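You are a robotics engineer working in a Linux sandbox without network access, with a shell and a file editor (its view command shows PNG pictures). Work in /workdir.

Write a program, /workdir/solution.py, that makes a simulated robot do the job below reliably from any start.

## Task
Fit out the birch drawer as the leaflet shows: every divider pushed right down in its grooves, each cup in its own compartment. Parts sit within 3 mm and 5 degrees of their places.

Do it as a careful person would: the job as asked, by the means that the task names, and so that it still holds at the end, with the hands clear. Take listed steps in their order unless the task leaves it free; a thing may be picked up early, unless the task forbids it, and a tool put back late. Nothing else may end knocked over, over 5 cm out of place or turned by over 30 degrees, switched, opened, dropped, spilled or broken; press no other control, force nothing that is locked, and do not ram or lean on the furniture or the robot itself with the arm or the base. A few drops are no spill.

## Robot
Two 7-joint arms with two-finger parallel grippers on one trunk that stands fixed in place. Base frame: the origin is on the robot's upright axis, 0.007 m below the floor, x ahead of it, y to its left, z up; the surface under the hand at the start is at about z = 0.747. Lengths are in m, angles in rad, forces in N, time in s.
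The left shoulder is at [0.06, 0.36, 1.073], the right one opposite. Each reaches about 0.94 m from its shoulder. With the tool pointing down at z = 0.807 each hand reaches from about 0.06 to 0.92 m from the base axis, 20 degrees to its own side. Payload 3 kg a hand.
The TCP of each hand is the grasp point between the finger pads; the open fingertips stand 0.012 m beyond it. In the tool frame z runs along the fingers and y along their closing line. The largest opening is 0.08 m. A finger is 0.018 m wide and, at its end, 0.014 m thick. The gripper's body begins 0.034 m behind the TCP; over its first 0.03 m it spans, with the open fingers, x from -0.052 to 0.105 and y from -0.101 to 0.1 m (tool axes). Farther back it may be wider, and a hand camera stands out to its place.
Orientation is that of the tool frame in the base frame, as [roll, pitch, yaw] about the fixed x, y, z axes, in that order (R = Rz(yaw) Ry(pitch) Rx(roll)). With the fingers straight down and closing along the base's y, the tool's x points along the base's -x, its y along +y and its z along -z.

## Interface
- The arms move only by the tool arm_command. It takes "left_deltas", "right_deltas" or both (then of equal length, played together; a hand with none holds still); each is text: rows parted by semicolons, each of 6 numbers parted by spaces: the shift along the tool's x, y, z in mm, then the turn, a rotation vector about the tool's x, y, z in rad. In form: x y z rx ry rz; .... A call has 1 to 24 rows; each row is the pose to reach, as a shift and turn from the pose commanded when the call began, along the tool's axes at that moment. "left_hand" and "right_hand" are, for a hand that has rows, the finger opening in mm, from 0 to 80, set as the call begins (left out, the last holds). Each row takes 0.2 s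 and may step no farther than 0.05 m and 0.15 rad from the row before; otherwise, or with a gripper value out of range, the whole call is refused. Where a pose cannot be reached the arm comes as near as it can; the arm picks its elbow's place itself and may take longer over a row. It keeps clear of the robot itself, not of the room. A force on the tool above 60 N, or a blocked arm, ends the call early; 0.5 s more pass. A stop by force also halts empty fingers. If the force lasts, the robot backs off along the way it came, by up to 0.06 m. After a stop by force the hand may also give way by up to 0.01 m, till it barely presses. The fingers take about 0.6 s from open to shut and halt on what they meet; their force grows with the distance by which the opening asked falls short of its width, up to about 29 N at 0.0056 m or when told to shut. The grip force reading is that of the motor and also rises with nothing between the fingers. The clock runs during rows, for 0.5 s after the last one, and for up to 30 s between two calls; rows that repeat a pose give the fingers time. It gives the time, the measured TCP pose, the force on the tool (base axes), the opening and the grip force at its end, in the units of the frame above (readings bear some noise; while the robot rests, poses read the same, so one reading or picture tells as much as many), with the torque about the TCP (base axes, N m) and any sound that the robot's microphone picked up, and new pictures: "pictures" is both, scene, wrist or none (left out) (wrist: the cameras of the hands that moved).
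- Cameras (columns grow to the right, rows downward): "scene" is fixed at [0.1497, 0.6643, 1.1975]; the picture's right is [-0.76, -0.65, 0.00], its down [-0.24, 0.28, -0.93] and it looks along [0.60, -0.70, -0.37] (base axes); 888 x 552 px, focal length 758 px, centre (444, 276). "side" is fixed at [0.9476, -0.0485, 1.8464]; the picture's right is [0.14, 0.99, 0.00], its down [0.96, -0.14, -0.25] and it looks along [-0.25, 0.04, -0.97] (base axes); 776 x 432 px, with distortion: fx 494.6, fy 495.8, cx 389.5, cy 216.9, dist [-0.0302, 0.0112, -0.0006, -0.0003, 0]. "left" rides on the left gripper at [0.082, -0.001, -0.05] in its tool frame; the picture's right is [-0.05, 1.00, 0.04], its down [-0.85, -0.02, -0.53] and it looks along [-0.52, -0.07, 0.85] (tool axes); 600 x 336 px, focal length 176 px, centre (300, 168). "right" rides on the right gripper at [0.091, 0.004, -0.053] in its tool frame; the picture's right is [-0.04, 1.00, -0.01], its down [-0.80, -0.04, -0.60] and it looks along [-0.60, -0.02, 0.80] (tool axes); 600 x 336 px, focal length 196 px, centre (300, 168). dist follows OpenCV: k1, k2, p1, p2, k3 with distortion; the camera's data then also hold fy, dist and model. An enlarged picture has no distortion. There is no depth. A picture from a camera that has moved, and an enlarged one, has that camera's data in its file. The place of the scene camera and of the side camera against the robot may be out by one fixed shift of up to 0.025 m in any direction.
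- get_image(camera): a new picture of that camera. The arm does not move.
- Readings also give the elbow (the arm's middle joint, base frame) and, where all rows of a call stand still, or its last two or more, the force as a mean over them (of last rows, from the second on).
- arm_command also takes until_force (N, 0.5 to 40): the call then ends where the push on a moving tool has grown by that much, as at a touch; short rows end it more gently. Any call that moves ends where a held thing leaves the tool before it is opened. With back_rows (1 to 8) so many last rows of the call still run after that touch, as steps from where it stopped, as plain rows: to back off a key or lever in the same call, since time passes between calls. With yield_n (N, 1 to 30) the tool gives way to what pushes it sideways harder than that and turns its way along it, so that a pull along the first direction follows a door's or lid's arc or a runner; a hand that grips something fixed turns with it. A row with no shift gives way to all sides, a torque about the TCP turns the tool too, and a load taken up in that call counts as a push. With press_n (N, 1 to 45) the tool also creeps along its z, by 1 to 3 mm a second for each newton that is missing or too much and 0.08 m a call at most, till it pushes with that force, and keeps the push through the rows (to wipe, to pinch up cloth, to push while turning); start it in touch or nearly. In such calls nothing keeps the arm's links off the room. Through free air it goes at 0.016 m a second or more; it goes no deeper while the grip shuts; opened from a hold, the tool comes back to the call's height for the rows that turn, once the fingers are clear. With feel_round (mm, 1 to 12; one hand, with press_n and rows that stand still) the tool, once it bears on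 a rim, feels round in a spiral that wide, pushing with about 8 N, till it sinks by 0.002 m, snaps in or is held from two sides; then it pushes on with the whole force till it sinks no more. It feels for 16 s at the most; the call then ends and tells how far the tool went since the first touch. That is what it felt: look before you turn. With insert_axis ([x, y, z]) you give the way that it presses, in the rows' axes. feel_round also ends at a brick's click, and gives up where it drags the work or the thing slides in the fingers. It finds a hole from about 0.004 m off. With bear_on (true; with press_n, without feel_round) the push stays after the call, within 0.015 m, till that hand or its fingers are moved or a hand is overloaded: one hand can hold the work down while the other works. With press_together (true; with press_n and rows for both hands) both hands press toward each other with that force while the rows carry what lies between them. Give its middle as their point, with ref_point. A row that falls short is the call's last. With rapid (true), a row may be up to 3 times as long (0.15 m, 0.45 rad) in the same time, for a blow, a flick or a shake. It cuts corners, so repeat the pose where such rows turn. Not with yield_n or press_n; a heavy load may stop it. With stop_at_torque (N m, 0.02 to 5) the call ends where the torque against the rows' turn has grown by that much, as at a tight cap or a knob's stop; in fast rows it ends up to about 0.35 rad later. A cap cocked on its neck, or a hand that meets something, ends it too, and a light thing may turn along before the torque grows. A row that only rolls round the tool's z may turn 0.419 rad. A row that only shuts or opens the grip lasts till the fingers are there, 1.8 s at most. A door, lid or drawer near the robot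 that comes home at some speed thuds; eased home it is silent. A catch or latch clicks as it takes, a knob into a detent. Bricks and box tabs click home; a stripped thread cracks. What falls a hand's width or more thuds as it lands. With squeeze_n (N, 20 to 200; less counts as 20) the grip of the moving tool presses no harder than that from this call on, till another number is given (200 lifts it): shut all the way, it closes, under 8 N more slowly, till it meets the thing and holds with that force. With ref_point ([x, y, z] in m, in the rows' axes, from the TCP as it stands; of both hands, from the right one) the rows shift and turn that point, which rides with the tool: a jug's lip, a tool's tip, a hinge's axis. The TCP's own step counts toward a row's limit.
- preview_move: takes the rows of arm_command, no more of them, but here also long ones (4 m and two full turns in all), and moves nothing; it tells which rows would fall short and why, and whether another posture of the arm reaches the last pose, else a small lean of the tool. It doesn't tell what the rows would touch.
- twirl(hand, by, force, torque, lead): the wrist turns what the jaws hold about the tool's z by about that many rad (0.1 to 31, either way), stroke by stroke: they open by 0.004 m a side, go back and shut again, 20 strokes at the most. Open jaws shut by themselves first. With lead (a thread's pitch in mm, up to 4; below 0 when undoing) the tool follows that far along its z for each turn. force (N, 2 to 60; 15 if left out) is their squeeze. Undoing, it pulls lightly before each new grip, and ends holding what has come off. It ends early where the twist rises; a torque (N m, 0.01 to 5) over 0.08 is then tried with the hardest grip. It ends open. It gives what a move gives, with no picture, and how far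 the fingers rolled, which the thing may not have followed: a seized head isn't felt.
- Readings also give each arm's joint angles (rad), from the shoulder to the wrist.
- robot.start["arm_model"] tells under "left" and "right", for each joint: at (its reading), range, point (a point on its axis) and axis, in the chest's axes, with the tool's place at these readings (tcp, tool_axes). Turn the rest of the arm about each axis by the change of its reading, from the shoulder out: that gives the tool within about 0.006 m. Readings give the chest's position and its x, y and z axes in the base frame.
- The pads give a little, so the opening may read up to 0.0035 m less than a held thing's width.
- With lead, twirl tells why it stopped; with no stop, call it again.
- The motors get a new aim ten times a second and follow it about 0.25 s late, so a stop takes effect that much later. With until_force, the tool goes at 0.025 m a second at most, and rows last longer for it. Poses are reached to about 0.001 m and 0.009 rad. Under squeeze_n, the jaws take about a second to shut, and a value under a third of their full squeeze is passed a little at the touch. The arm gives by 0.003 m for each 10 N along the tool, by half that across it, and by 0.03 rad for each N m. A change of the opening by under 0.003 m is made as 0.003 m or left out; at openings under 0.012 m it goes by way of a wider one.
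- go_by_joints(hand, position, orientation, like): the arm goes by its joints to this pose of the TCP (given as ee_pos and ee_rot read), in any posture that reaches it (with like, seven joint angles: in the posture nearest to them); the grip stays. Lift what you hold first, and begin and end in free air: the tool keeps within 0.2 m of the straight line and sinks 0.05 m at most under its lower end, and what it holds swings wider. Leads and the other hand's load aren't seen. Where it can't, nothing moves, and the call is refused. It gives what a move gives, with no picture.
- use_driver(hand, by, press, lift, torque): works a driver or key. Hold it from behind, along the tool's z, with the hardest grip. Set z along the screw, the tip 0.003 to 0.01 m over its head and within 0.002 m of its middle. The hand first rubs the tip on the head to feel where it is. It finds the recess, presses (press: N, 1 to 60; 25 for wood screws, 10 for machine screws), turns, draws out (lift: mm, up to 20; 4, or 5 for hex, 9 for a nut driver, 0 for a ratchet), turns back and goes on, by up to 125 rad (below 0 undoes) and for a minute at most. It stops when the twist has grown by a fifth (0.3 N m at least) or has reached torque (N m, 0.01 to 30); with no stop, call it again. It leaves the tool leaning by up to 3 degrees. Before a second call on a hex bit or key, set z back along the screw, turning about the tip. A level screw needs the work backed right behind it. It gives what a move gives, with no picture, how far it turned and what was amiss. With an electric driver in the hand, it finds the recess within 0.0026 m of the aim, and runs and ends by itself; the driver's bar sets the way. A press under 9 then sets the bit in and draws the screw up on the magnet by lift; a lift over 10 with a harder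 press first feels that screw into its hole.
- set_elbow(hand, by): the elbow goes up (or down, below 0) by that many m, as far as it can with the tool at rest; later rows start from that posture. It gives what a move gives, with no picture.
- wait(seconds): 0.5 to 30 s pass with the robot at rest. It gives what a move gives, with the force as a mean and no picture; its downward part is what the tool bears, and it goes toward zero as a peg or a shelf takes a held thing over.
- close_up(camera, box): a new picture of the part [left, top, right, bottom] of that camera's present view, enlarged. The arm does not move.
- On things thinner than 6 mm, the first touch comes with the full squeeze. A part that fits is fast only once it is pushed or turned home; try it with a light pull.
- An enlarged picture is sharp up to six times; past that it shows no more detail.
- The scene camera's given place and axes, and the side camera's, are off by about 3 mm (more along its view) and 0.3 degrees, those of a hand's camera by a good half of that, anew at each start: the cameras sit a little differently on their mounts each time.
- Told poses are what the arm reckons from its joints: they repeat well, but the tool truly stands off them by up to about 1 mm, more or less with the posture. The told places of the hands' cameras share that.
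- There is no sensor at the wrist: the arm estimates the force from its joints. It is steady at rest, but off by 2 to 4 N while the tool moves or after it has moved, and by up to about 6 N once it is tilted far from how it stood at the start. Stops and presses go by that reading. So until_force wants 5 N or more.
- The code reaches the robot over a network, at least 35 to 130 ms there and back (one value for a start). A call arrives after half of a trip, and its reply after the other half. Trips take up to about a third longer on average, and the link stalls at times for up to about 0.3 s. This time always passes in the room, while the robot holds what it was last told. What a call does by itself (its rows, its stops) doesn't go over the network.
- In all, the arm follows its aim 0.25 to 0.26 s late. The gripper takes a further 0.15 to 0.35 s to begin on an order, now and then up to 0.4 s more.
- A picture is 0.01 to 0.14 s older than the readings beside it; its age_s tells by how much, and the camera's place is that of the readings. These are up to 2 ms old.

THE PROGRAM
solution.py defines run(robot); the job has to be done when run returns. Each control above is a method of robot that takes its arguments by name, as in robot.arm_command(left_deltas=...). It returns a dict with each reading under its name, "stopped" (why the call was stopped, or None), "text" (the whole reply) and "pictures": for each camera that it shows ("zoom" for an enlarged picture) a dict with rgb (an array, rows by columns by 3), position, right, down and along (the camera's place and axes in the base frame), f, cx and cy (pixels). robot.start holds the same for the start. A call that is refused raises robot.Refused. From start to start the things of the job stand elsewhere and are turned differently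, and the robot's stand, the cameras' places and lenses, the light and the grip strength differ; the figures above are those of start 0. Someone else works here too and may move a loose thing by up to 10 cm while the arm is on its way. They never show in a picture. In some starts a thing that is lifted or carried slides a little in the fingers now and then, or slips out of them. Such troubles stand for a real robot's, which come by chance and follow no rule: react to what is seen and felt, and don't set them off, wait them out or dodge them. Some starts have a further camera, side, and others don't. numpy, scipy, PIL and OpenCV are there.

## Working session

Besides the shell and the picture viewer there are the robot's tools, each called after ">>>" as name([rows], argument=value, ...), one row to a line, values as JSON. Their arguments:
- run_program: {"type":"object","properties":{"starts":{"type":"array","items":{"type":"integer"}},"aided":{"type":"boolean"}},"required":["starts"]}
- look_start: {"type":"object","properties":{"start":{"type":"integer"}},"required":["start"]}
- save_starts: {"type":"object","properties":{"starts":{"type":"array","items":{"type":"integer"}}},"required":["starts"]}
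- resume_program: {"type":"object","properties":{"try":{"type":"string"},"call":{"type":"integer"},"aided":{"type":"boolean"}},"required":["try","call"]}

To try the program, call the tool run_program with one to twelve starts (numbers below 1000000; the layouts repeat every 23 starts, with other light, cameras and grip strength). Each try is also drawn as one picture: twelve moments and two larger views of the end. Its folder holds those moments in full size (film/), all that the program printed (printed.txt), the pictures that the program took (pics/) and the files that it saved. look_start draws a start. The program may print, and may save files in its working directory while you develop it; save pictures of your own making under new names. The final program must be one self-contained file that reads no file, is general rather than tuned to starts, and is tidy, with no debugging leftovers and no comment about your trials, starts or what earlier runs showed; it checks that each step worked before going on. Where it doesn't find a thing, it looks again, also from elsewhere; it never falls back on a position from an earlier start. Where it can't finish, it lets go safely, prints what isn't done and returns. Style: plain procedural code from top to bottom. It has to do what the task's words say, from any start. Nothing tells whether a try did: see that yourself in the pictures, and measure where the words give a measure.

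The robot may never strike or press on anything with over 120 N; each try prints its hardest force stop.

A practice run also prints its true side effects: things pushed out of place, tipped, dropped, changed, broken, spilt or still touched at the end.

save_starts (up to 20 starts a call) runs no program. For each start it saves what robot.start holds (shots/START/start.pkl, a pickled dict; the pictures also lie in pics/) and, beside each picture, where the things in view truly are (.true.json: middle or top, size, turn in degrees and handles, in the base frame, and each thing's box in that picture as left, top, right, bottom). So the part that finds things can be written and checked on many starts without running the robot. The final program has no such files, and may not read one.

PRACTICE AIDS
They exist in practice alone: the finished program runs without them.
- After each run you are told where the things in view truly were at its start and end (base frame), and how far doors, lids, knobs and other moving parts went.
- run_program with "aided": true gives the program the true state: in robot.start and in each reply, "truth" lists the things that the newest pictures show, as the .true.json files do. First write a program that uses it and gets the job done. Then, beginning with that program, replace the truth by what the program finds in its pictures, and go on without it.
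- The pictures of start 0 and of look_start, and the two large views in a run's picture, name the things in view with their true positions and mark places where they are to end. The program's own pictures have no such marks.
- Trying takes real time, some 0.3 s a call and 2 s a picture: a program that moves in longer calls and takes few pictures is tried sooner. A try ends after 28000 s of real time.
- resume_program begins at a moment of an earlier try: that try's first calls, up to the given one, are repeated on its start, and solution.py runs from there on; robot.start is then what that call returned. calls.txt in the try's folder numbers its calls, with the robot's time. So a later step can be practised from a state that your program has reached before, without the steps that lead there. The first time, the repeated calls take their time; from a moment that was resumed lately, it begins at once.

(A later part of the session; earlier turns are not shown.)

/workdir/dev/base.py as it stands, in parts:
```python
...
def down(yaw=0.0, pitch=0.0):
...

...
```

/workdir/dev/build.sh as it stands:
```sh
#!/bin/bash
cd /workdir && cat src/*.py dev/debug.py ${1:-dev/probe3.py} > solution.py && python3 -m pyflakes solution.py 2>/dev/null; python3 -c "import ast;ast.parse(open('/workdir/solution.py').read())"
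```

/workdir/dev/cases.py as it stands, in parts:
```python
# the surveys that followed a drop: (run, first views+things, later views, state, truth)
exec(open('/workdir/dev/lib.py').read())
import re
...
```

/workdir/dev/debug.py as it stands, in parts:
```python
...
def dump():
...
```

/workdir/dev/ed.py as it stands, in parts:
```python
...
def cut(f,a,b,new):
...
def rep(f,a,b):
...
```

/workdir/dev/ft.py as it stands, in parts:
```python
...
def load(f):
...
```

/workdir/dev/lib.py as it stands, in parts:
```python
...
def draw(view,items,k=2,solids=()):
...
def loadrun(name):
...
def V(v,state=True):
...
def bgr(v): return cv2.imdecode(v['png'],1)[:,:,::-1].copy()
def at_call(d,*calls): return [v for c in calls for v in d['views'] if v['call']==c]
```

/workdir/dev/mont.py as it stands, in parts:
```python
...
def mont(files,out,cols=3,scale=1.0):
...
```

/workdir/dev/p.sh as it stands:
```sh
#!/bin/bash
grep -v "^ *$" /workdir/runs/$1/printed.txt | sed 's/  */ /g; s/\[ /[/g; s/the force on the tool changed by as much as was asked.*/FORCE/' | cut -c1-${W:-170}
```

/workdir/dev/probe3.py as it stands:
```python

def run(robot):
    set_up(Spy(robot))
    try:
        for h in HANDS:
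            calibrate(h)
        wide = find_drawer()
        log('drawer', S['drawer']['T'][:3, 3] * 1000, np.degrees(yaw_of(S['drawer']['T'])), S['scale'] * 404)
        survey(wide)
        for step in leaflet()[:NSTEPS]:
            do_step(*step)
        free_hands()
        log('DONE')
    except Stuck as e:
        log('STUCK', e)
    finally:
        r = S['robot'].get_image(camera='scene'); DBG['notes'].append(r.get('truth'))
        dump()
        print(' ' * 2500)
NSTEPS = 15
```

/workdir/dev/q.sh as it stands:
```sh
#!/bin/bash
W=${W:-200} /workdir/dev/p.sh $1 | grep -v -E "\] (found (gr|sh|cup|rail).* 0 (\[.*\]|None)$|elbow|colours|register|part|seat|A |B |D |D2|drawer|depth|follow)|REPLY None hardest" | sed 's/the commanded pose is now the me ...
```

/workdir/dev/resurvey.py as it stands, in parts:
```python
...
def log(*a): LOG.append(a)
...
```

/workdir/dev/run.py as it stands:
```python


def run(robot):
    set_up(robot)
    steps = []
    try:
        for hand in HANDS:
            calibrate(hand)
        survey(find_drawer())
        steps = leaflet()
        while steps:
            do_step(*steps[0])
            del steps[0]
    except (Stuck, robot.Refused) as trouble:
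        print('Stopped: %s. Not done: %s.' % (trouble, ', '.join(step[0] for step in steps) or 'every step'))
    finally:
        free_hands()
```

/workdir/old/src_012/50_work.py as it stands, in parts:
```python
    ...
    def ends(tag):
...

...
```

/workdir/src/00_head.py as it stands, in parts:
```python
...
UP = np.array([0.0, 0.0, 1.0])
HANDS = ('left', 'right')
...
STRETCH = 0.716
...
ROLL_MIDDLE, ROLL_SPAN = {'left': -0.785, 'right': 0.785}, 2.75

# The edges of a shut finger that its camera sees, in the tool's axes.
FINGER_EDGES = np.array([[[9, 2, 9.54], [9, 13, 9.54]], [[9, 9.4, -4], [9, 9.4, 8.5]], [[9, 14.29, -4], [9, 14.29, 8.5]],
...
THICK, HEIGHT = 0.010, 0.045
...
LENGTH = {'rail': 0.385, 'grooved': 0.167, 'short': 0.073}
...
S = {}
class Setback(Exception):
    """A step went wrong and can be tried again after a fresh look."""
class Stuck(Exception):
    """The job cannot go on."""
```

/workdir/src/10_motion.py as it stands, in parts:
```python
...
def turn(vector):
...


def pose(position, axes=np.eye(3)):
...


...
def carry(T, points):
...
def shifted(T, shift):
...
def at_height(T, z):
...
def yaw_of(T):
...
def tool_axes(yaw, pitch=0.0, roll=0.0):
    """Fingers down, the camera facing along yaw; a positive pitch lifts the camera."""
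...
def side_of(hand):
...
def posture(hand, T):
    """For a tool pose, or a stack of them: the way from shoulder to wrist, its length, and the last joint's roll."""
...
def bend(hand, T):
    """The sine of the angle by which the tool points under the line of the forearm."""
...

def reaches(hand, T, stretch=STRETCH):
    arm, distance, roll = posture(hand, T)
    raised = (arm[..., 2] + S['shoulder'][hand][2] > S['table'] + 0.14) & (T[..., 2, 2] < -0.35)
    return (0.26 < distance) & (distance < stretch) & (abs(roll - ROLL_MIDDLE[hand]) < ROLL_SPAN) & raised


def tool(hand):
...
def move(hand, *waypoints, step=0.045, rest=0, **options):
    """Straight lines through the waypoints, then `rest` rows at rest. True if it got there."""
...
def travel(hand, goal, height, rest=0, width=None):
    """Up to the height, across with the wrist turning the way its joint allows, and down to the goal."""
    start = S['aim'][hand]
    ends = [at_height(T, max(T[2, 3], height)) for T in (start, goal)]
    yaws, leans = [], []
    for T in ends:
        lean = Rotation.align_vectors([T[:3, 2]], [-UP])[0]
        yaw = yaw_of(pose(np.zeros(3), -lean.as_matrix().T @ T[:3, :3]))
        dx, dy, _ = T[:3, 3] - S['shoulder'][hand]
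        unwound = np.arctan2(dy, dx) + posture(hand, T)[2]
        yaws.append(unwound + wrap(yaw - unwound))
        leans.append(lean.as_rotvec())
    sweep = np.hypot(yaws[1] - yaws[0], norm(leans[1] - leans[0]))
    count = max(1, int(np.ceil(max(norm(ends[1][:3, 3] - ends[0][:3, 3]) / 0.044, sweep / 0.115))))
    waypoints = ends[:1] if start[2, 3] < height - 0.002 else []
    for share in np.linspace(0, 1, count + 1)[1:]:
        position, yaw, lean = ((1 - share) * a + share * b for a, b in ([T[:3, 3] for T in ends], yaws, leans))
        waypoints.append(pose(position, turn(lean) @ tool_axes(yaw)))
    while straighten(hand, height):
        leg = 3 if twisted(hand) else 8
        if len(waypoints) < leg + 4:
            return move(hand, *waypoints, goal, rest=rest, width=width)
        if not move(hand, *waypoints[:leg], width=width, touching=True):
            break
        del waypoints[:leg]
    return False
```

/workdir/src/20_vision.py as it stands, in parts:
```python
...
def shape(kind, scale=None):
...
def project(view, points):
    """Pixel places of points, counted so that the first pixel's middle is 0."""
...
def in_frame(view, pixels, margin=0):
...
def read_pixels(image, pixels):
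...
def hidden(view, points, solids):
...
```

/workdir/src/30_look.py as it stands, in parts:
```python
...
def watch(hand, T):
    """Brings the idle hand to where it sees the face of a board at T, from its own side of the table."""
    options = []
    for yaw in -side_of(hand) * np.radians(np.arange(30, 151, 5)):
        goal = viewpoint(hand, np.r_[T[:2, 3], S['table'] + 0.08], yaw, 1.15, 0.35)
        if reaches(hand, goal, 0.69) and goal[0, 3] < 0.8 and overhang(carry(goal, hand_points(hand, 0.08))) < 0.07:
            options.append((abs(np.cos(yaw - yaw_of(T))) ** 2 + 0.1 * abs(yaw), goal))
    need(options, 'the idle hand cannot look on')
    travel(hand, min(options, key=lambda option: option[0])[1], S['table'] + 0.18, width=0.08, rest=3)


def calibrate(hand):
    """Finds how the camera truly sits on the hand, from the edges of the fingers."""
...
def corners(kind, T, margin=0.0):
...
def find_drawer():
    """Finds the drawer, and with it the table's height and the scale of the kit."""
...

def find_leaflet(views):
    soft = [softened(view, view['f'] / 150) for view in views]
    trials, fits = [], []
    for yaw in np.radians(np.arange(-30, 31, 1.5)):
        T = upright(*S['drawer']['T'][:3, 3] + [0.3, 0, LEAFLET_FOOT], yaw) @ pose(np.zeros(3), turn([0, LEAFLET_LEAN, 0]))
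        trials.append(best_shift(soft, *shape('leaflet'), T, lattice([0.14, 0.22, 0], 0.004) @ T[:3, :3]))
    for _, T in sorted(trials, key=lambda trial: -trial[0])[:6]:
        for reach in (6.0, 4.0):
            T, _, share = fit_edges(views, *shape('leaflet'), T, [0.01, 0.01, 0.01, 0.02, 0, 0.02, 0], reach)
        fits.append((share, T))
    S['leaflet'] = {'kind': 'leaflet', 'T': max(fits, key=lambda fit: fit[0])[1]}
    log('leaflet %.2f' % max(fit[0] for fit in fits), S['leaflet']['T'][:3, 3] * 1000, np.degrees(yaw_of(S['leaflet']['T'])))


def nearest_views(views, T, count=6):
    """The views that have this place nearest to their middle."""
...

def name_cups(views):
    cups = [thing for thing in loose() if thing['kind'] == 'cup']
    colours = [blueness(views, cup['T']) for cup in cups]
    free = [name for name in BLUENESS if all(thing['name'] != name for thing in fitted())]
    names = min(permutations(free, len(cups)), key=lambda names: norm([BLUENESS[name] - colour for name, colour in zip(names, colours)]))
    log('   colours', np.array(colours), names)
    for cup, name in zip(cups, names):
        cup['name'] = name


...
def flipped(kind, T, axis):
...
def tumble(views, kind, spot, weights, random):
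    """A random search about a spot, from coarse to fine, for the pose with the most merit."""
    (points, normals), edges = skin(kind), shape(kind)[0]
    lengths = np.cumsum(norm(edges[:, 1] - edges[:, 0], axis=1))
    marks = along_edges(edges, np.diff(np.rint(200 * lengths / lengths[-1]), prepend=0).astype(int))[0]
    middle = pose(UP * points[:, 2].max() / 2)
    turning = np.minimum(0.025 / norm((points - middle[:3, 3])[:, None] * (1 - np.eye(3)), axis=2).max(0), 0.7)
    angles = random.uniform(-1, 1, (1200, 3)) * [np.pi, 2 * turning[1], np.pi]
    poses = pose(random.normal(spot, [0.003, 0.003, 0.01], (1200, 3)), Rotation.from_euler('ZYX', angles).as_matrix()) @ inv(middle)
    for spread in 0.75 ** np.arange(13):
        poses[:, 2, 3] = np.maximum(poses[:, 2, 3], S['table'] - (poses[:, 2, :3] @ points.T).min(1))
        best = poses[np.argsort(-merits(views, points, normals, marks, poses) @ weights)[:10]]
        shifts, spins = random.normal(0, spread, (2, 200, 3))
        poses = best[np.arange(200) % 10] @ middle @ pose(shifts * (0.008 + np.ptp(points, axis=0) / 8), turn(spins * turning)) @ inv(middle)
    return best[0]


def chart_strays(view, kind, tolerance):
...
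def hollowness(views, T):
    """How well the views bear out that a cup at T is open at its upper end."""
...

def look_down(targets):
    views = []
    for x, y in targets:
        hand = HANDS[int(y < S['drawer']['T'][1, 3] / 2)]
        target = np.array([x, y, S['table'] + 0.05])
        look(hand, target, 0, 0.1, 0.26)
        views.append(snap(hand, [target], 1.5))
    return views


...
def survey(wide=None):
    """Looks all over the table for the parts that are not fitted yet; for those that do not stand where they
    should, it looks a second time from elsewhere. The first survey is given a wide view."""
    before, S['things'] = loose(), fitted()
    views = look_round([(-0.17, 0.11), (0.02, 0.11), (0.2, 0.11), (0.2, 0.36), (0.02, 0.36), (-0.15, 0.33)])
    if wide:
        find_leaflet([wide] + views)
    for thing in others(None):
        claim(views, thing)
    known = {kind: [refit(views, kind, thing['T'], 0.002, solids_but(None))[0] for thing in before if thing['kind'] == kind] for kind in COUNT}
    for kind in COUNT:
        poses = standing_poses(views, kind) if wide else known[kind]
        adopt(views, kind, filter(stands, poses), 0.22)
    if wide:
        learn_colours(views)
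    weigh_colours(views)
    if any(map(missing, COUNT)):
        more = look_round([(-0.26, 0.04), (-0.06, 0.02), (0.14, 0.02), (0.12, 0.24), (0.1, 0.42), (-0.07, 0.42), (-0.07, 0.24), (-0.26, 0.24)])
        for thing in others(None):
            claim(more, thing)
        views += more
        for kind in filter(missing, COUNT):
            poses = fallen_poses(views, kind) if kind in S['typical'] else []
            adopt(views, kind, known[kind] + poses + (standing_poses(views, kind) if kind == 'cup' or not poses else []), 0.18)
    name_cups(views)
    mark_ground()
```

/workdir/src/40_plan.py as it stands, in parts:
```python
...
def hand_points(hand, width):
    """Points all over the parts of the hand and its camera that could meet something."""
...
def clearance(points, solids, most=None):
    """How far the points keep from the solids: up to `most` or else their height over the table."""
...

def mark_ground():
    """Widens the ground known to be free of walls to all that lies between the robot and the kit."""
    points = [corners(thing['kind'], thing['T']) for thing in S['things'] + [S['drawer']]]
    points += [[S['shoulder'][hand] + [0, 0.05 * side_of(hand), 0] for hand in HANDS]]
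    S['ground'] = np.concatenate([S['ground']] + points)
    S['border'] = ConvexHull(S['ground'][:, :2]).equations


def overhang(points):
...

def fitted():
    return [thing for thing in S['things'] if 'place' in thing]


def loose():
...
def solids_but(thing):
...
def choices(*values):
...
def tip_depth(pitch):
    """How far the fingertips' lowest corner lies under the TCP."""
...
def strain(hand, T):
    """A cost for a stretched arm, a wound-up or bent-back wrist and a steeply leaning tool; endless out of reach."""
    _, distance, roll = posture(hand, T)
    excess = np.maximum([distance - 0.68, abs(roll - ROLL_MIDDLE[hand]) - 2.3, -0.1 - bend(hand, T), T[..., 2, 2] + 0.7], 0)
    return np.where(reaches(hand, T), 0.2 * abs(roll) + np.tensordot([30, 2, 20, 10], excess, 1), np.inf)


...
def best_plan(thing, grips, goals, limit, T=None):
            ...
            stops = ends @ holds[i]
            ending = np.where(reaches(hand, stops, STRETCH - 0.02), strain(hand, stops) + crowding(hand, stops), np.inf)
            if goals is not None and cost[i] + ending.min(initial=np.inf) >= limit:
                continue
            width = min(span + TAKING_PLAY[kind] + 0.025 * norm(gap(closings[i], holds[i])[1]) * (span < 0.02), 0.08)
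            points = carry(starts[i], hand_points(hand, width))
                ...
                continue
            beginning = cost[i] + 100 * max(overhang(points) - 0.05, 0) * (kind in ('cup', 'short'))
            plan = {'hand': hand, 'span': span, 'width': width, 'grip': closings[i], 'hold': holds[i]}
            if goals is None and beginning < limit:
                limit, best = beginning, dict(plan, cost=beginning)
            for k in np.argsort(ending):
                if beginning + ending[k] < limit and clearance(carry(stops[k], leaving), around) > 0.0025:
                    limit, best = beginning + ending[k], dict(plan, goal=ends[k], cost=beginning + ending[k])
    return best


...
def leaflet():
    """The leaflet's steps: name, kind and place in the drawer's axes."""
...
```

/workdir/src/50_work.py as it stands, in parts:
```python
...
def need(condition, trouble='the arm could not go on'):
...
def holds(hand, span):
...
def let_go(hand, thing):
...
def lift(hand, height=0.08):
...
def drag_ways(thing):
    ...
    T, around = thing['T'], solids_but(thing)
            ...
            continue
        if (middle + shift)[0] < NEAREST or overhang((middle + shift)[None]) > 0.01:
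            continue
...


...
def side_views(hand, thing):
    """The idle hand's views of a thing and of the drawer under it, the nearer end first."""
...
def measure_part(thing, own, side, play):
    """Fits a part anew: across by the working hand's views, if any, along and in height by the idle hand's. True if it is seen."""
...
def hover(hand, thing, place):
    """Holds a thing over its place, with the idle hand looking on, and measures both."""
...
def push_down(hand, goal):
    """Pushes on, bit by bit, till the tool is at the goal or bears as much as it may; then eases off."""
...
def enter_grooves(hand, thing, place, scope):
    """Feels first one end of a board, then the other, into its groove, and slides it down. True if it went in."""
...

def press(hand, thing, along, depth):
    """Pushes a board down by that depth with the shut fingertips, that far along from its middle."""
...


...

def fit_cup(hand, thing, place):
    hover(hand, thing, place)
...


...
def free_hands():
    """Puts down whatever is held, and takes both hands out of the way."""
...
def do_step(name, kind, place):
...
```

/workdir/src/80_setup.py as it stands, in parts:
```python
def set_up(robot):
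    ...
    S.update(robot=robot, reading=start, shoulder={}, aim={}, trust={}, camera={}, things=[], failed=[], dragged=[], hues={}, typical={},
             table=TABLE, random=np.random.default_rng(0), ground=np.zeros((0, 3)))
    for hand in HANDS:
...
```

```bash
cd /workdir; cat > /tmp/e.py <<'E'
exec(open('/workdir/dev/ed.py').read())
cut(W,'def press(hand, thing, along, depth):','def fit_cup(','''def press(hand, thing, goal, along, depth):
    """With the shut fingertips, that far along from a board's middle, pushes it towards the goal by that depth at most.
    True if it is felt to be right down there."""
    yaw, pitch = choices([0, np.pi], np.arange(-8, 9) / 10)
    top = carry(goal, [along, 0, HEIGHT * S['scale']])
    seated = pose(top + UP * tip_depth(pitch)[:, None], tool_axes(yaw_of(goal) + yaw, pitch))
    blocked = np.array([clearance(carry(T, hand_points(hand, 0)), solids_but(thing)) < -0.001 for T in pose(UP * 0.002) @ seated])
    costs = strain(hand, seated) + 4 * abs(pitch) - 2 * seated[:, :3, 1] @ tool(hand)[:3, 1] + 100 * blocked
    if costs.min() > 100:
        return False
    seated = seated[costs.argmin()]
    above = at_height(seated, corners(thing['kind'], thing['T'])[:, 2].max() + 0.045)
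    need(travel(hand, above, above[2, 3], width=0, rest=3))
    move(hand, seated, step=0.004, until_force=8, touching=True)
    push_down(hand, at_height(seated, max(seated[2, 3], tool(hand)[2, 3] - depth)))
    felt = tool(hand)[2, 3] - seated[2, 3]
    log('   felt', along, '%.1f' % (felt * 1000))
    need(move(hand, above, step=0.02, rest=1))
    return felt < 0.0035


def press_home(hand, thing, place):
    """Presses a board that is in its grooves till it is seen and felt to be right down."""
    goal, half = S['drawer']['T'] @ place, LENGTH[thing['kind']] / 2 * S['scale']
    for attempt in range(8):
        views = side_views(hand, thing)
        need(measure_part(thing, [], views, 0.008) or measure_part(thing, [], views, 0.025), 'the divider is not seen in its grooves')
        proud = carry(inv(goal) @ thing['T'], [[half, 0, 0], [-half, 0, 0]])[:, 2]
        log('   proud', proud * 1000)
        if attempt or abs(proud).max() > 0.0015:
            # A tight divider goes down more easily end by end.
            higher = np.copysign(0.6 * half, proud[0] - proud[1])
            press(hand, thing, goal, higher, np.ptp(proud) + 0.004)
            press(hand, thing, goal, -higher, 0.008)
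        if press(hand, thing, goal, 0, HEIGHT):
            thing.update(T=goal, place=place)
            return
    raise Stuck('a divider does not go right down')


def fit_divider(hand, thing, place):
    for scope in (1.0, 1.0, 1.6):
        hover(hand, thing, place)
        if enter_grooves(hand, thing, place, scope):
            let_go(hand, thing)
            need(lift(hand, 0.055))
            return press_home(hand, thing, place)
    raise Setback('the divider did not enter its grooves')


''')
E
cat dev/ed.py; python3 /tmp/e.py; grep -n "def fit_cup" -B3 -A2 src/50_work.py; awk '$1>=440 && $1<=640 {printf "%s:%d:%s ", $1,$2,substr($4,1,1)}' runs/045_start189/calls.txt
```

```text
H,M,V,L,P,W,U=['/workdir/src/'+n+'.py' for n in ('00_head','10_motion','20_vision','30_look','40_plan','50_work','80_setup')]
def cut(f,a,b,new):
    s=open(f).read(); i=s.index(a); j=s.index(b,i); open(f,'w').write(s[:i]+new+s[j:])
def rep(f,a,b):
    s=open(f).read(); assert s.count(a)==1,(a,s.count(a)); open(f,'w').write(s.replace(a,b))
366-    raise Setback('the divider did not enter its grooves')
367-
368-
369:def fit_cup(hand, thing, place):
370-    hover(hand, thing, place)
371-    goal = S['drawer']['T'] @ place @ inv(thing['held'])
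440:851:a 441:855:a 442:855:c 443:859:a 444:861:a 445:863:a 446:866:a 447:869:a 448:869:c 449:872:a 450:872:c 451:874:a 452:874:c 453:877:a 454:877:c 455:879:a 456:879:c 457:881:a 458:881:c 459:883:a 460:886:a 461:886:c 462:888:a 463:888:c 464:891:a 465:891:c 466:893:a 467:893:c 468:895:a 469:895:c 470:898:a 471:898:c 472:900:a 473:903:a 474:903:c 475:909:a 476:911:a 477:912:c 478:914:a 479:914:c 480:916:a 481:916:c 482:918:a 483:920:a 484:923:a 485:926:a 486:926:c 487:928:a 488:928:c 489:930:a 490:930:c 491:933:a 492:933:c 493:935:a 494:935:c 495:937:a 496:940:a 497:940:c 498:942:a 499:942:c 500:944:a 501:944:c 502:947:a 503:947:c 504:949:a 505:949:c 506:951:a 507:951:c 508:954:a 509:954:c 510:956:a 511:956:c 512:958:a 513:961:a 514:961:c 515:994:a 516:994:c 517:998:a 518:1000:a 519:1001:a 520:1004:a 521:1005:s 522:1007:a 523:1010:a 524:1010:g 525:1010:c 526:1013:a 527:1015:a 528:1017:a 529:1019:a 530:1019:g 531:1021:a 532:1023:a 533:1026:a 534:1029:a 535:1031:a 536:1034:a 537:1034:c 538:1038:a 539:1039:a 540:1041:a 541:1043:a 542:1045:a 543:1048:a 544:1050:a 545:1054:a 546:1054:c 547:1056:a 548:1056:c 549:1058:a 550:1058:c 551:1061:a 552:1061:c 553:1063:a 554:1063:c 555:1065:a 556:1065:c 557:1068:a 558:1070:a 559:1070:c 560:1073:a 561:1073:c 562:1075:a 563:1075:c 564:1077:a 565:1077:c 566:1080:a 567:1080:c 568:1082:a 569:1082:c 570:1084:a 571:1085:s 572:1088:a 573:1088:c 574:1093:a 575:1095:a 576:1096:c 577:1098:a 578:1098:c 579:1100:a 580:1100:c 581:1102:a 582:1104:a 583:1107:a 584:1110:a 585:1110:c 586:1112:a 587:1112:c 588:1114:a 589:1114:c 590:1117:a 591:1117:c 592:1119:a 593:1119:c 594:1122:a 595:1124:a 596:1124:c 597:1127:a 598:1127:c 599:1129:a 600:1129:c 601:1132:a 602:1132:c 603:1134:a 604:1134:c 605:1136:a 606:1136:c 607:1138:a 608:1138:c 609:1141:a 610:1141:c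 611:1142:a 612:1145:a 613:1145:c 614:1178:a 615:1181:a 616:1181:c 617:1183:a 618:1183:c 619:1186:a 620:1186:c 621:1188:a 622:1188:c 623:1191:a 624:1191:c 625:1194:a 626:1194:c 627:1196:a 628:1198:a 629:1198:c 630:1201:a 631:1201:c 632:1203:a 633:1203:c 634:1206:a 635:1206:c 636:1208:a 637:1208:c 638:1210:a 639:1210:c 640:1212:a 
```

```bash
cd /workdir; cat > /tmp/e.py <<'E'
exec(open('/workdir/dev/ed.py').read())
rep(W,'''    log('   felt', along''','''    thing['T'] = shifted(goal, UP * felt)
    log('   felt', along''')
E
python3 /tmp/e.py
cat > dev/probe10.py <<'E'

def run(robot):
    import types
    st = dict(robot.start); st['pictures'] = {h: robot.get_image(camera=h)['pictures'][h] for h in HANDS}
    print(list(st))
    spy = Spy(robot); spy.start = st
    if 'arm_model' not in st: st['arm_model'] = {h: {'point': [[0.06, 0.36 * side_of(h), 0]]} for h in HANDS}
    set_up(spy)
    try:
        for h in HANDS: calibrate(h)
        wide = find_drawer()
        S['things'] = [dict(name=n, kind=k, place=p, T=S['drawer']['T'] @ p) for n, k, p in leaflet()[:NDONE]]
        survey(wide)
        for step in leaflet()[NDONE:NDONE + NSTEPS]:
            do_step(*step)
        free_hands()
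        log('DONE')
    except Stuck as e:
        log('STUCK', e)
    finally:
        dump()
        print(' ' * 2500)
E
cd runs/045_start189/pics; ls *.png | sed -n 140,190p | tr '\n' ' '; python3 -c "
import pickle
d=pickle.load(open('/workdir/runs/044_start162/data.pkl','rb')); print(d['model']['left']['point'][0], d['state']['shoulder'])"
```

```text
359_zoom.png 367_right.png 368_zoom.png 372_zoom.png 379_zoom.png 384_zoom.png 390_right.png 391_zoom.png 396_zoom.png 402_zoom.png 405_zoom.png 411_right.png 412_zoom.png 417_zoom.png 424_zoom.png 427_zoom.png 433_right.png 434_zoom.png 439_zoom.png 446_zoom.png 450_zoom.png 458_right.png 459_zoom.png 464_zoom.png 472_zoom.png 477_zoom.png 490_zoom.png 496_zoom.png 498_zoom.png 500_zoom.png 502_zoom.png 504_zoom.png 506_zoom.png 509_zoom.png 511_zoom.png 513_zoom.png 515_zoom.png 517_zoom.png 520_zoom.png 523_zoom.png 526_zoom.png 528_zoom.png 530_zoom.png 535_zoom.png 537_zoom.png 539_zoom.png 541_zoom.png 543_zoom.png 546_zoom.png 548_zoom.png 550_zoom.png [0.06, 0.36, 0.0] {'left': array([0.06 , 0.36 , 1.073]), 'right': array([ 0.06 , -0.36 ,  1.073])}
```

```bash
cd /workdir; cat runs/03[3-9]*/printed.txt runs/04[0-4]*/printed.txt | grep " shut " | awk '{printf "%.4f\n", $3}' | sort -n | uniq -c | head -12 | tr '\n' ';'; echo; grep -h -B6 "fingers missed" runs/03[3-9]*/printed.txt runs/04[0-4]*/printed.txt | cut -c1-150 | grep -v "^ *$" | head -40; (cat dev/probe10.py; echo "NDONE, NSTEPS = 13, 2
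_ds = survey
def survey(*a):
    DBG['n'] = DBG.get('n', 0) + 1
    if DBG['n'] > 1: raise Stuck('enough')
    _ds(*a)
def learn_colours(views, _l=learn_colours):
    _l(views)
    for v in views:
        pass
") > /tmp/p.py; python3 dev/mont.py dev/a.png 3 0.7 $(ls runs/045_start189/pics/*.png | sed -n '155,156p;190,191p;200,204p')
```

```text
     13 0.0000;      1 0.0034;      8 0.0037;      1 0.0038;      2 0.0039;      5 0.0040;     12 0.0041;      7 0.0042;     10 0.0043;      3 0.0044;      1 0.0045;      1 0.0046;
[388]    drawer [-0.19  0.07  0.02 -0.11 -0.08 -0.23] 0.94
[388]    relocate cup [ 0.74 -0.42  0.   -0.    0.    0.  ] 0.94
[388]    cup off [ 0.94 -0.36]
[390] blue cup direct right cost 1.2 span 4 [ 0.   25.74 56.36] pitch -0.10 roll 0.00
[395]    relocate cup [ 0.06 -0.28  0.   -0.   -0.    0.  ] 0.90
[397]    shut 0.0 37.6
blue cup: the fingers missed the part; looking again.
--
[601]    drawer [ 0.03 -0.33 -0.1   0.45 -0.52  0.35] 0.94
[601]    relocate cup [-0.66  0.03  0.   -0.01 -0.   -0.  ] 0.96
[601]    cup off [-0.5  -0.07]
[603] red cup direct right cost 0.1 span 4 [ 0.   29.21 63.97] pitch -0.00 roll 0.00
[607]    relocate cup [-0.09 -0.26  0.   -0.   -0.    0.  ] 0.89
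[609]    shut 0.0 43.3
red cup: the fingers missed the part; looking again.
--
[503]    follow [ 0.11  0.04 -0.   -0.   -0.   -0.23] 0.82
[503]    found grooved 0.27 [853.7   -9.52 794.35] -119 53 [-263.7    15.52]
[503]    colours [ 0.23 -0.04 -0.38] ('blue cup', 'white cup', 'red cup')
[503] grooved relay left cost 3.6 span 10 [58.12  0.   35.09] pitch -0.00 roll 0.00
[506]    relocate grooved [  0.91   1.05  -5.69 -31.72   0.91   1.36] 0.46
[508]    shut 0.0 42.8
grooved divider: the fingers missed the part; looking again.
--
[683]    found cup 0.49 [ 648.39 -428.96  743.86] 0 0 [-0.39 -0.04]
[683]    found cup 0.43 [ 862.12 -449.15  743.86] -0 0 [-0.12  0.15]
[683]    colours [ 0.24 -0.04 -0.41] ('blue cup', 'white cup', 'red cup')
[683] grooved relay left cost 5.8 span 10 [58.12  0.   40.09] pitch 0.50 roll 0.00
[686]    relocate grooved [-2.84  1.47 12.46 41.27 28.67 19.42] 0.38
[688]    shut 0.0 43.0
grooved divider: the fingers missed the part; looking again.
--
[854]    follow [ 0.1  -0.06 -0.   -0.   -0.   -0.53] 0.85
[854]    found grooved 0.26 [856.51 -17.04 790.15] -117 51 [-267.51   23.04]
[854]    colours [ 0.23 -0.05 -0.38] ('blue cup', 'white cup', 'red cup')
[854] grooved relay left cost 3.5 span 10 [58.12  0.   35.09] pitch -0.00 roll 0.00
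[857]    relocate grooved [-7.7   2.44  1.44  5.95 11.11  0.96] 0.41
[859]    shut 0.0 42.3
grooved divider: the fingers missed the part; looking again.
--
```

View /workdir/dev/a.png

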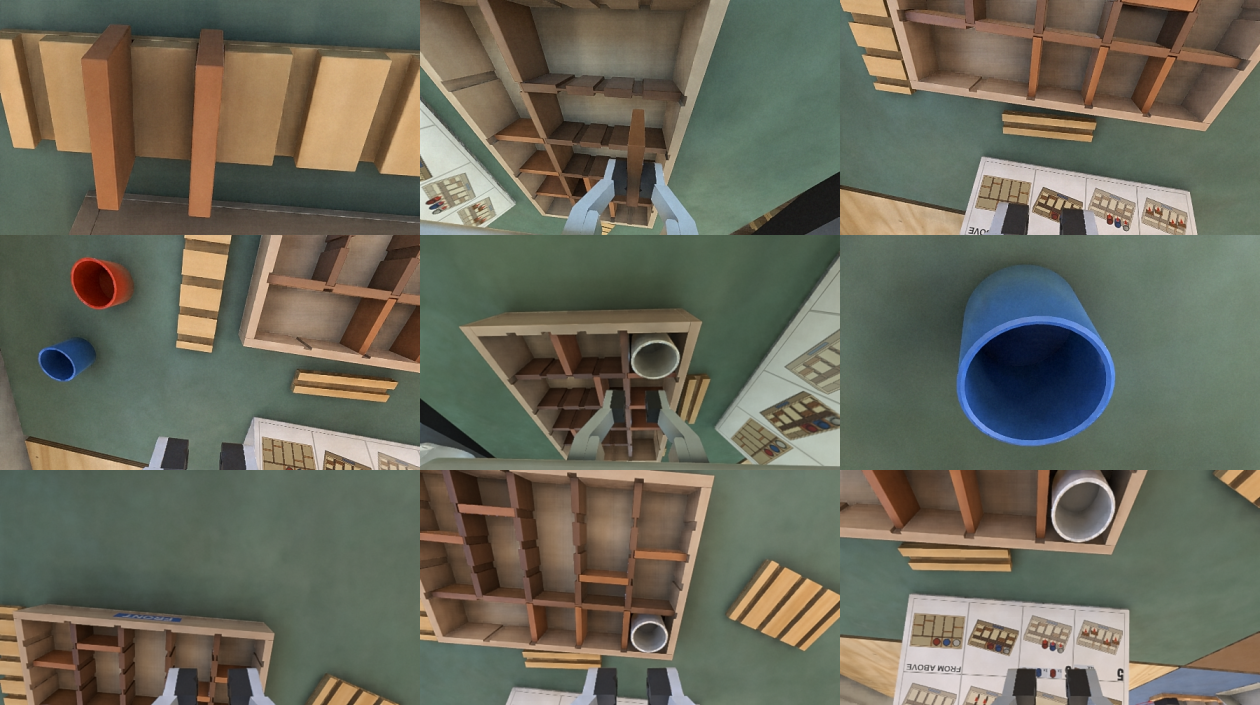

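```bash
cd /workdir; cat > dev/t31.py <<'E'
exec(open('/workdir/dev/lib.py').read())
ims=[]
for r in sorted(glob.glob('/workdir/runs/03[56]_start*'))[-12:]:
    d=loadrun(r.split('/')[-1]); vs=[v for v in d['views'] if v['by']=='look_down'][:13]; views=[V(v) for v in vs]
    c=S['drawer']['T'][:3,3]
    xs,ys=np.arange(1.2,0.1,-0.004),c[1]+np.arange(0.8,-0.85,-0.004)
    grid=np.dstack(np.broadcast_arrays(xs[:,None],ys[None],S['table']))
    best=np.full(grid.shape[:2],9.); im=np.zeros(grid.shape,np.uint8)
    for v in views:
        p=project(v,grid); dist=norm(grid-v['eye'][:3,3],axis=2); ok=in_frame(v,p)&(dist<best); ok[ok]=~hidden(v,grid[ok],[])
        im[ok]=read_pixels(v['image'],p)[ok][:,::-1]; best[ok]=dist[ok]
    cv2.putText(im,'%d y=%.2f'%(int(r.split('start')[1])%23,c[1]),(5,270),0,0.5,(255,255,255)); ims.append(im)
mont(ims,'/workdir/dev/a.png',3)
E
python3 dev/t31.py
```

```text
(no output)
```

View /workdir/dev/a.png

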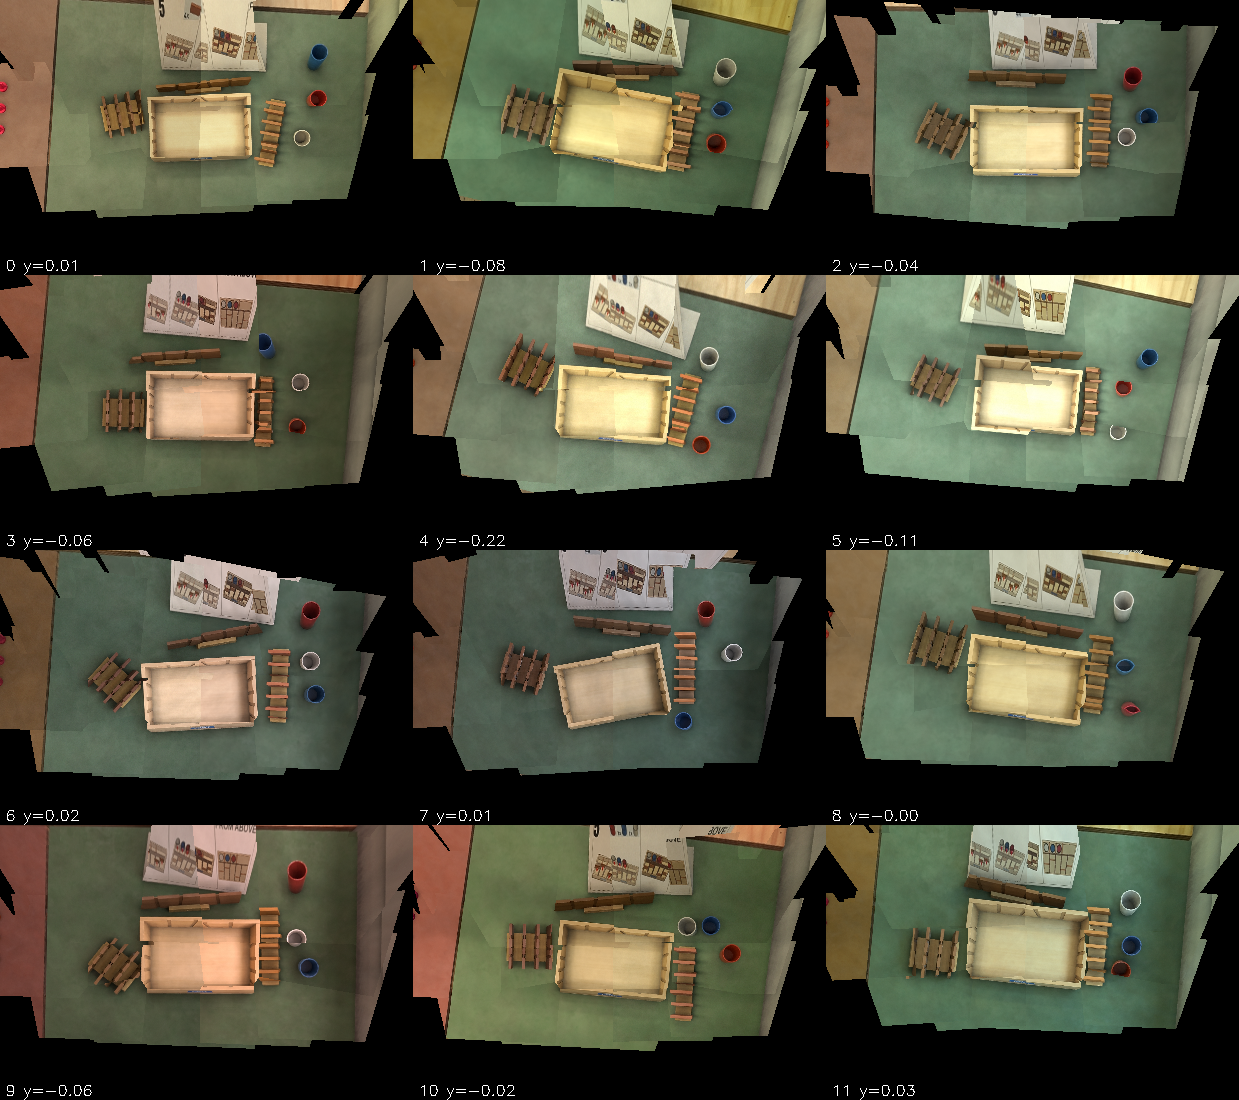

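```bash
cd /workdir; cp -r src old/src_045; grep -n "overhang\|mark_ground\|'ground'\|ground=\|'border'" src/*.py dev/probe*.py dev/resurvey.py | cut -c1-160; cat > /tmp/e.py <<'E'
exec(open('/workdir/dev/ed.py').read())
rep(H,'''# The edges of a shut finger''','''# Balls (x, y, z, radius) round the fingers, the hand, its camera and the wrist, in the tool's axes.
HAND_BALLS = np.array([[0, 45, 0, 15], [0, -45, 0, 15], [0, 80, -60, 38], [0, -80, -60, 38], [-35, 0, -60, 25], [95, 0, -65, 38],
                       [0, 0, -140, 60], [0, 0, -250, 70]]) / 1000

# The edges of a shut finger''')
rep(M,'''def reaches(hand, T, stretch=STRETCH):
    arm, distance, roll = posture(hand, T)
    raised = (arm[..., 2] + S['shoulder'][hand][2] > S['table'] + 0.14) & (T[..., 2, 2] < -0.35)
    return (0.26 < distance) & (distance < stretch) & (abs(roll - ROLL_MIDDLE[hand]) < ROLL_SPAN) & raised
''','''def wall_room(T):
    """How far hand and wrist keep from the wall."""
    plane = S['wall'] @ T
    return (plane[..., :3] @ HAND_BALLS[:, :3].T - HAND_BALLS[:, 3]).min(-1) + plane[..., 3]


def reaches(hand, T, stretch=STRETCH):
    arm, distance, roll = posture(hand, T)
    free = (arm[..., 2] + S['shoulder'][hand][2] > S['table'] + 0.14) & (T[..., 2, 2] < -0.35) & (wall_room(T) > 0.008)
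    return (0.26 < distance) & (distance < stretch) & (abs(roll - ROLL_MIDDLE[hand]) < ROLL_SPAN) & free
''')
rep(M,'''        waypoints.append(pose(position, turn(lean) @ tool_axes(yaw)))
''','''        T = pose(position, turn(lean) @ tool_axes(yaw))
        waypoints.append(shifted(T, S['wall'][:3] * max(0.025 - wall_room(T), 0)))
''')
rep(L,''' and goal[0, 3] < 0.8 and overhang(carry(goal, hand_points(hand, 0.08))) < 0.07:''',''' and goal[0, 3] < 0.8 and wall_room(goal) > 0.08:''')
rep(L,'''def find_leaflet(views):''','''def find_wall():
    """Finds the line, right of the kit, where the table's colour ends."""
    look('right', S['home'] - [0, 0.25, 0], 0, 0.2, 0.38)
    view = snap('right')
    yaw, distance = choices(np.radians(np.arange(-25, 25, 0.5)), np.arange(0.48, 0.95, 0.003))
    normals = turn(yaw[:, None] * UP)[..., 1]
    lines = (S['home'] - normals * distance[:, None])[:, None] + np.cross(normals, UP)[:, None] * np.linspace(-0.25, 0.25, 30)[:, None]
    inside, outside = (np.log(read_pixels(view['smooth'], project(view, lines + side * normals[:, None])) + 1) for side in (0.006, -0.006))
    best = norm(np.median(np.diff(inside - outside), 1), axis=1).argmax()
    S['wall'] = np.r_[normals[best], distance[best] - normals[best] @ S['home']]
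    log('wall', np.degrees(yaw[best]), distance[best], norm(np.median(np.diff(inside - outside), 1), axis=1).max())


def find_leaflet(views):''')
rep(L,'''    name_cups(views)
    mark_ground()
''','''    name_cups(views)
''')
cut(P,'def mark_ground():','def fitted():','')
rep(P,'''    """A cost for a stretched arm, a wound-up or bent-back wrist and a steeply leaning tool; endless out of reach."""
    _, distance, roll = posture(hand, T)
    excess = np.maximum([distance - 0.68, abs(roll - ROLL_MIDDLE[hand]) - 2.3, -0.1 - bend(hand, T), T[..., 2, 2] + 0.7], 0)
    return np.where(reaches(hand, T), 0.2 * abs(roll) + np.tensordot([30, 2, 20, 10], excess, 1), np.inf)
''','''    """A cost for a stretched arm, a wound-up or bent-back wrist, a steeply leaning tool and a near wall; endless out of reach."""
    _, distance, roll = posture(hand, T)
    excess = [distance - 0.68, abs(roll - ROLL_MIDDLE[hand]) - 2.3, -0.1 - bend(hand, T), T[..., 2, 2] + 0.7, 0.05 - wall_room(T)]
    return np.where(reaches(hand, T), 0.2 * abs(roll) + np.tensordot([30, 2, 20, 10, 60], np.maximum(excess, 0), 1), np.inf)
''')
cut(P,'''            beginning = cost[i] + 100''','''    return best

''','''            plan = {'hand': hand, 'span': span, 'width': width, 'grip': closings[i], 'hold': holds[i]}
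            if goals is None:
                limit, best = cost[i], dict(plan, cost=cost[i])
            for k in np.argsort(ending):
                if cost[i] + ending[k] < limit and clearance(carry(stops[k], leaving), around) > 0.0025:
                    limit, best = cost[i] + ending[k], dict(plan, goal=ends[k], cost=cost[i] + ending[k])
''')
rep(W,'''overhang((middle + shift)[None]) > 0.01:''','''abs(middle + shift - S['home'])[1] > max(abs(middle - S['home'])[1], 0.4):''')
rep(U,'''ground=np.zeros((0, 3)))''','''wall=np.array([0, 1, 0, 10]))''')
rep(L,'''    before, S['things'] = loose(), fitted()
''','''    before, S['things'] = loose(), fitted()
''')
for f in ('probe3','probe10'): rep('/workdir/dev/%s.py'%f,"        survey(wide)\n","        find_wall()\n        survey(wide)\n")
rep('/workdir/dev/run.py',"        survey(find_drawer())\n","        wide = find_drawer()\n        find_wall()\n        survey(wide)\n")
E
python3 /tmp/e.py; cat > dev/t32.py <<'E'
exec(open('/workdir/dev/lib.py').read())
def look(*a): pass
ims=[]
for r in sorted(glob.glob('/workdir/runs/03[56]_start*'))[-12:]:
    d=loadrun(r.split('/')[-1]); vs=[v for v in d['views'] if v['by']=='look_down'][:13]; view=V(vs[10]); S['home']=S['drawer']['T'][:3,3]
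    def snap(h): return view
    t0=time.time(); find_wall(); n=S['wall'][:3]; p=S['home']-n*(S['wall']@np.r_[S['home'],1]); im=bgr(vs[10])
    for u,v in project(view,p+np.cross(n,UP)*np.linspace(-.3,.3,30)[:,None]): cv2.circle(im,(int(u),int(v)),2,(255,0,255),-1)
    ims.append(im[:,:300])
mont(ims,'/workdir/dev/a.png',6,0.7)
E
python3 dev/t32.py
```

```text
src/30_look.py:57:        if reaches(hand, goal, 0.69) and goal[0, 3] < 0.8 and overhang(carry(goal, hand_points(hand, 0.08))) < 0.07:
src/30_look.py:412:    mark_ground()
src/40_plan.py:38:def mark_ground():
src/40_plan.py:42:    S['ground'] = np.concatenate([S['ground']] + points)
src/40_plan.py:43:    S['border'] = ConvexHull(S['ground'][:, :2]).equations
src/40_plan.py:46:def overhang(points):
src/40_plan.py:47:    return (points[:, :2] @ S['border'][:, :2].T + S['border'][:, 2]).max()
src/40_plan.py:167:            beginning = cost[i] + 100 * max(overhang(points) - 0.05, 0) * (kind in ('cup', 'short'))
src/50_work.py:122:        if (middle + shift)[0] < NEAREST or overhang((middle + shift)[None]) > 0.01:
src/80_setup.py:8:             table=TABLE, random=np.random.default_rng(0), ground=np.zeros((0, 3)))
wall -14.999999999999998 0.6120000000000001 0.03351964
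wall -13.0 0.6060000000000001 0.26828492
wall 0.0 0.6360000000000001 0.17723677
wall -4.0 0.5940000000000001 0.2728082
wall -9.5 0.6180000000000001 0.26357263
wall -12.000000000000002 0.5700000000000001 0.21875088
wall -20.0 0.5850000000000001 0.036073755
wall -13.0 0.6150000000000001 0.27878493
wall -14.0 0.6150000000000001 0.22392595
wall -0.5 0.6210000000000001 0.33973783
wall -13.5 0.6120000000000001 0.3681789
wall -5.0 0.6210000000000001 0.23260197
```

View /workdir/dev/a.png

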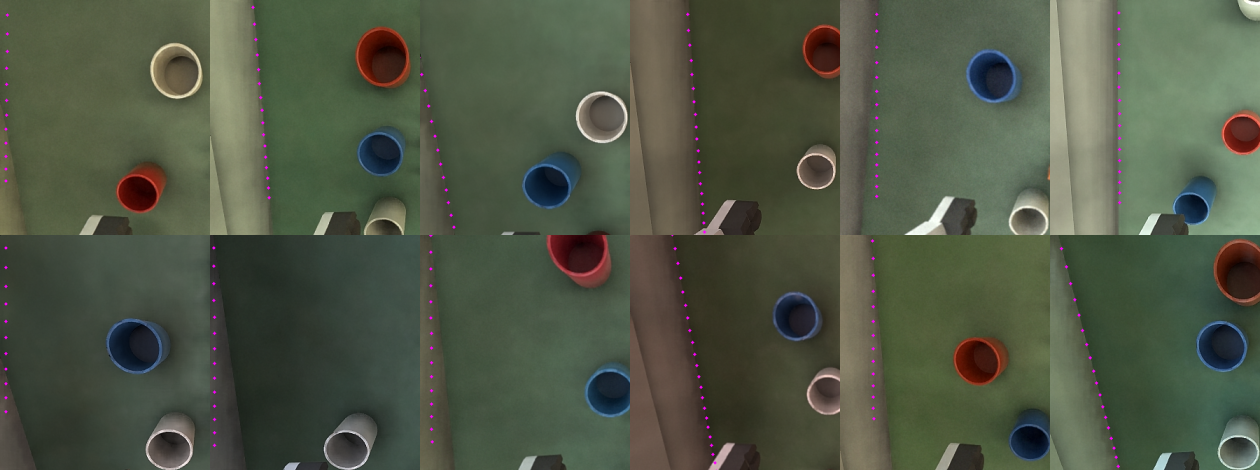

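```bash
cd /workdir; (cat dev/probe3.py; echo "run3 = run"; cat dev/probe10.py; echo "run10 = run
def run(robot):
    global NDONE, NSTEPS, learn_colours
    if robot.start['time_s'] < 10: return run3(robot)
    NDONE, NSTEPS = 13, 2
    def learn_colours(views, _l=learn_colours):
        _l(views)
        c = np.concatenate([v['smooth'][v['smooth'][..., 2] > v['smooth'][..., 0] * 2 + 10] for v in views[9:11]])
        S['hues']['cup'].append(hues(views[9], c[::max(len(c) // 800, 1)]))
    run10(robot)
") > /tmp/p.py; dev/build.sh /tmp/p.py
```

```text
(no output)
```

>>> resume_program(try="045_start189", call=544, aided=true)

```text
start 189: the program ran to its end; ended at 2136 s after 610 calls; force stops 0; side effects: none; picture: runs/046_start189/film.png
truly, at the start (base frame, m): birch drawer middle [0.7, -0.107, 0.773], turned -95.0 degrees; long drawer rail middle [0.871, -0.131, 0.771], turned 88.0 degrees; grooved divider middle [0.792, 0.325, 0.771], turned 156.0 degrees; grooved divider middle [0.782, 0.284, 0.771], turned 156.0 degrees; grooved divider middle [0.764, 0.246, 0.771], turned 156.0 degrees; grooved divider middle [0.747, 0.207, 0.771], turned 156.0 degrees; short divider middle [0.578, -0.351, 0.771], turned -95.0 degrees; short divider middle [0.617, -0.355, 0.771], turned -95.0 degrees; short divider middle [0.657, -0.369, 0.771], turned -95.0 degrees; short divider middle [0.696, -0.362, 0.771], turned -95.0 degrees; short divider middle [0.735, -0.365, 0.771], turned -95.0 degrees; short divider middle [0.774, -0.369, 0.771], turned -95.0 degrees; short divider middle [0.813, -0.373, 0.771], turned -95.0 degrees; white organizer cup middle [0.568, -0.466, 0.773], turned -83.0 degrees; blue organizer cup middle [0.85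, -0.571, 0.773], turned -155.0 degrees; red organizer cup middle [0.741, -0.49, 0.773], turned -115.0 degrees
truly, at the end (base frame, m):
```

```bash
cd /workdir; ls runs | tail -2; W=190 dev/q.sh $(ls runs | tail -1) | tail -40
```

```text
045_start189
046_start189
['stopped', 'text', 'time_s', 'left_ee_pos', 'left_ee_rot', 'left_force', 'left_torque', 'left_grip_width', 'left_grip_force', 'left_joint angles', 'left_elbow', 'right_ee_pos', 'right_ee_ro
[2] calib left 1.0 [-1.35 0.54 0.33 -0.59 -1.18 -0.49]
[4] calib right 0.9381443298969072 [-0.07 -1.32 -0.23 0.03 1.92 1.62]
[13] wall -12.5 0.5700000000000001 0.18707834
[43] leaflet 0.96 [984.04 -49.67 748.88] -7.18021852800533
[43] hollow 50.01894096250963 0
[83] hollow 2.5337786508137383 26.03944943055022
[83] found cup 0.39 [782.93 -649.59 771.05] -25 92 [14.07 26.59]
[83] blue cup relay right cost 6.5 span 54 [1.98 -1.98 41.12] pitch 1.20 roll 0.00
[87] relocate cup [-0.33 0.17 -2.44 -0.04 0.74 0. ] 0.43
[89] shut 0.0516 30.8
[96] down [-0.82 0. -0.32 0.11 -1.99 -2.62]
[98] blue cup direct right cost 0.4 span 4 [-18.17 -18.17 56.26] pitch -0.00 roll 0.00
[101] relocate cup [1.89 -0.36 0. 0. 0. 0. ] 0.36
[102] REPLY stopped in row 2 (right hand): FORCE
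blue cup: the hand met something; looking again.
[103] SETBACK [('blue organizer cup', [0.361, 0.0, 0.773], -82.0, 180)]
[132] hollow 47.00961795731183 0
blue cup: it is not seen; looking again.
[173] SETBACK []
[203] hollow 42.94970642949172 0
blue cup: it is not seen; looking again.
[245] SETBACK []
[276] hollow 41.97174758698496 0
blue cup: it is not seen; looking again.
[317] SETBACK []
[348] hollow 44.659441627178786 0
blue cup: it is not seen; looking again.
[390] SETBACK []
[421] hollow 42.21288045021663 0
blue cup: it is not seen; looking again.
[462] SETBACK []
[493] hollow 44.55447644725375 0
blue cup: it is not seen; looking again.
[536] SETBACK []
[566] hollow 41.85687639186143 0
[608] STUCK the blue cup could not be fitted
```

```bash
cd /workdir; cat > /tmp/a.py <<'E'
exec(open('/workdir/dev/lib.py').read())
d=loadrun('046_start189')
print([(v['call'],v['by'][:5]) for v in d['views'] if v['call']<175 and v['by']!='look_down'])
v87=V([v for v in d['views'] if v['call']==87][0]); cup=[t for t in S['things'] if t['name']=='blue cup'][0]; T=cup['T']
views=[V(v,False) for v in d['views'] if v['by']=='look_down' and v['call']<84]
ims=[]
for v in nearest_views(views,T,10):
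    u,w=project(v,carry(T,[0,0,.03])).astype(int); im=cv2.copyMakeBorder(v['image'].astype(np.uint8)[:,:,::-1],100,100,100,100,0)[max(w+40,0):w+160,max(u+40,0):u+160]
    ims.append(cv2.resize(im,(240,240),interpolation=cv2.INTER_CUBIC) if im.size else np.zeros((240,240,3),np.uint8))
    print('%.1f %.1f'%(hollowness([v],T),hollowness([v],flipped('cup',T,0))),end=' | ')
mont(ims,'/workdir/dev/a1.png',5)
mont([draw(v87,[(*shape('cup'),T)],1),bgr(at_call(d,101)[0])],'/workdir/dev/a2.png',2)
cv2.imwrite('/workdir/dev/a.png',np.vstack([cv2.imread('/workdir/dev/a1.png'),cv2.imread('/workdir/dev/a2.png')]))
E
python3 /tmp/a.py
```

```text
[(2, 'calib'), (4, 'calib'), (7, 'find_'), (9, 'find_'), (13, 'find_'), (87, 'take'), (101, 'take')]
4.1 0.9 | 6.1 0.1 | 1.2 1.8 | 4.5 -0.1 | 3.9 0.0 | 5.3 -0.1 | 0.0 0.0 | 1.0 0.0 | 0.0 0.0 | 0.0 0.0 | 
```

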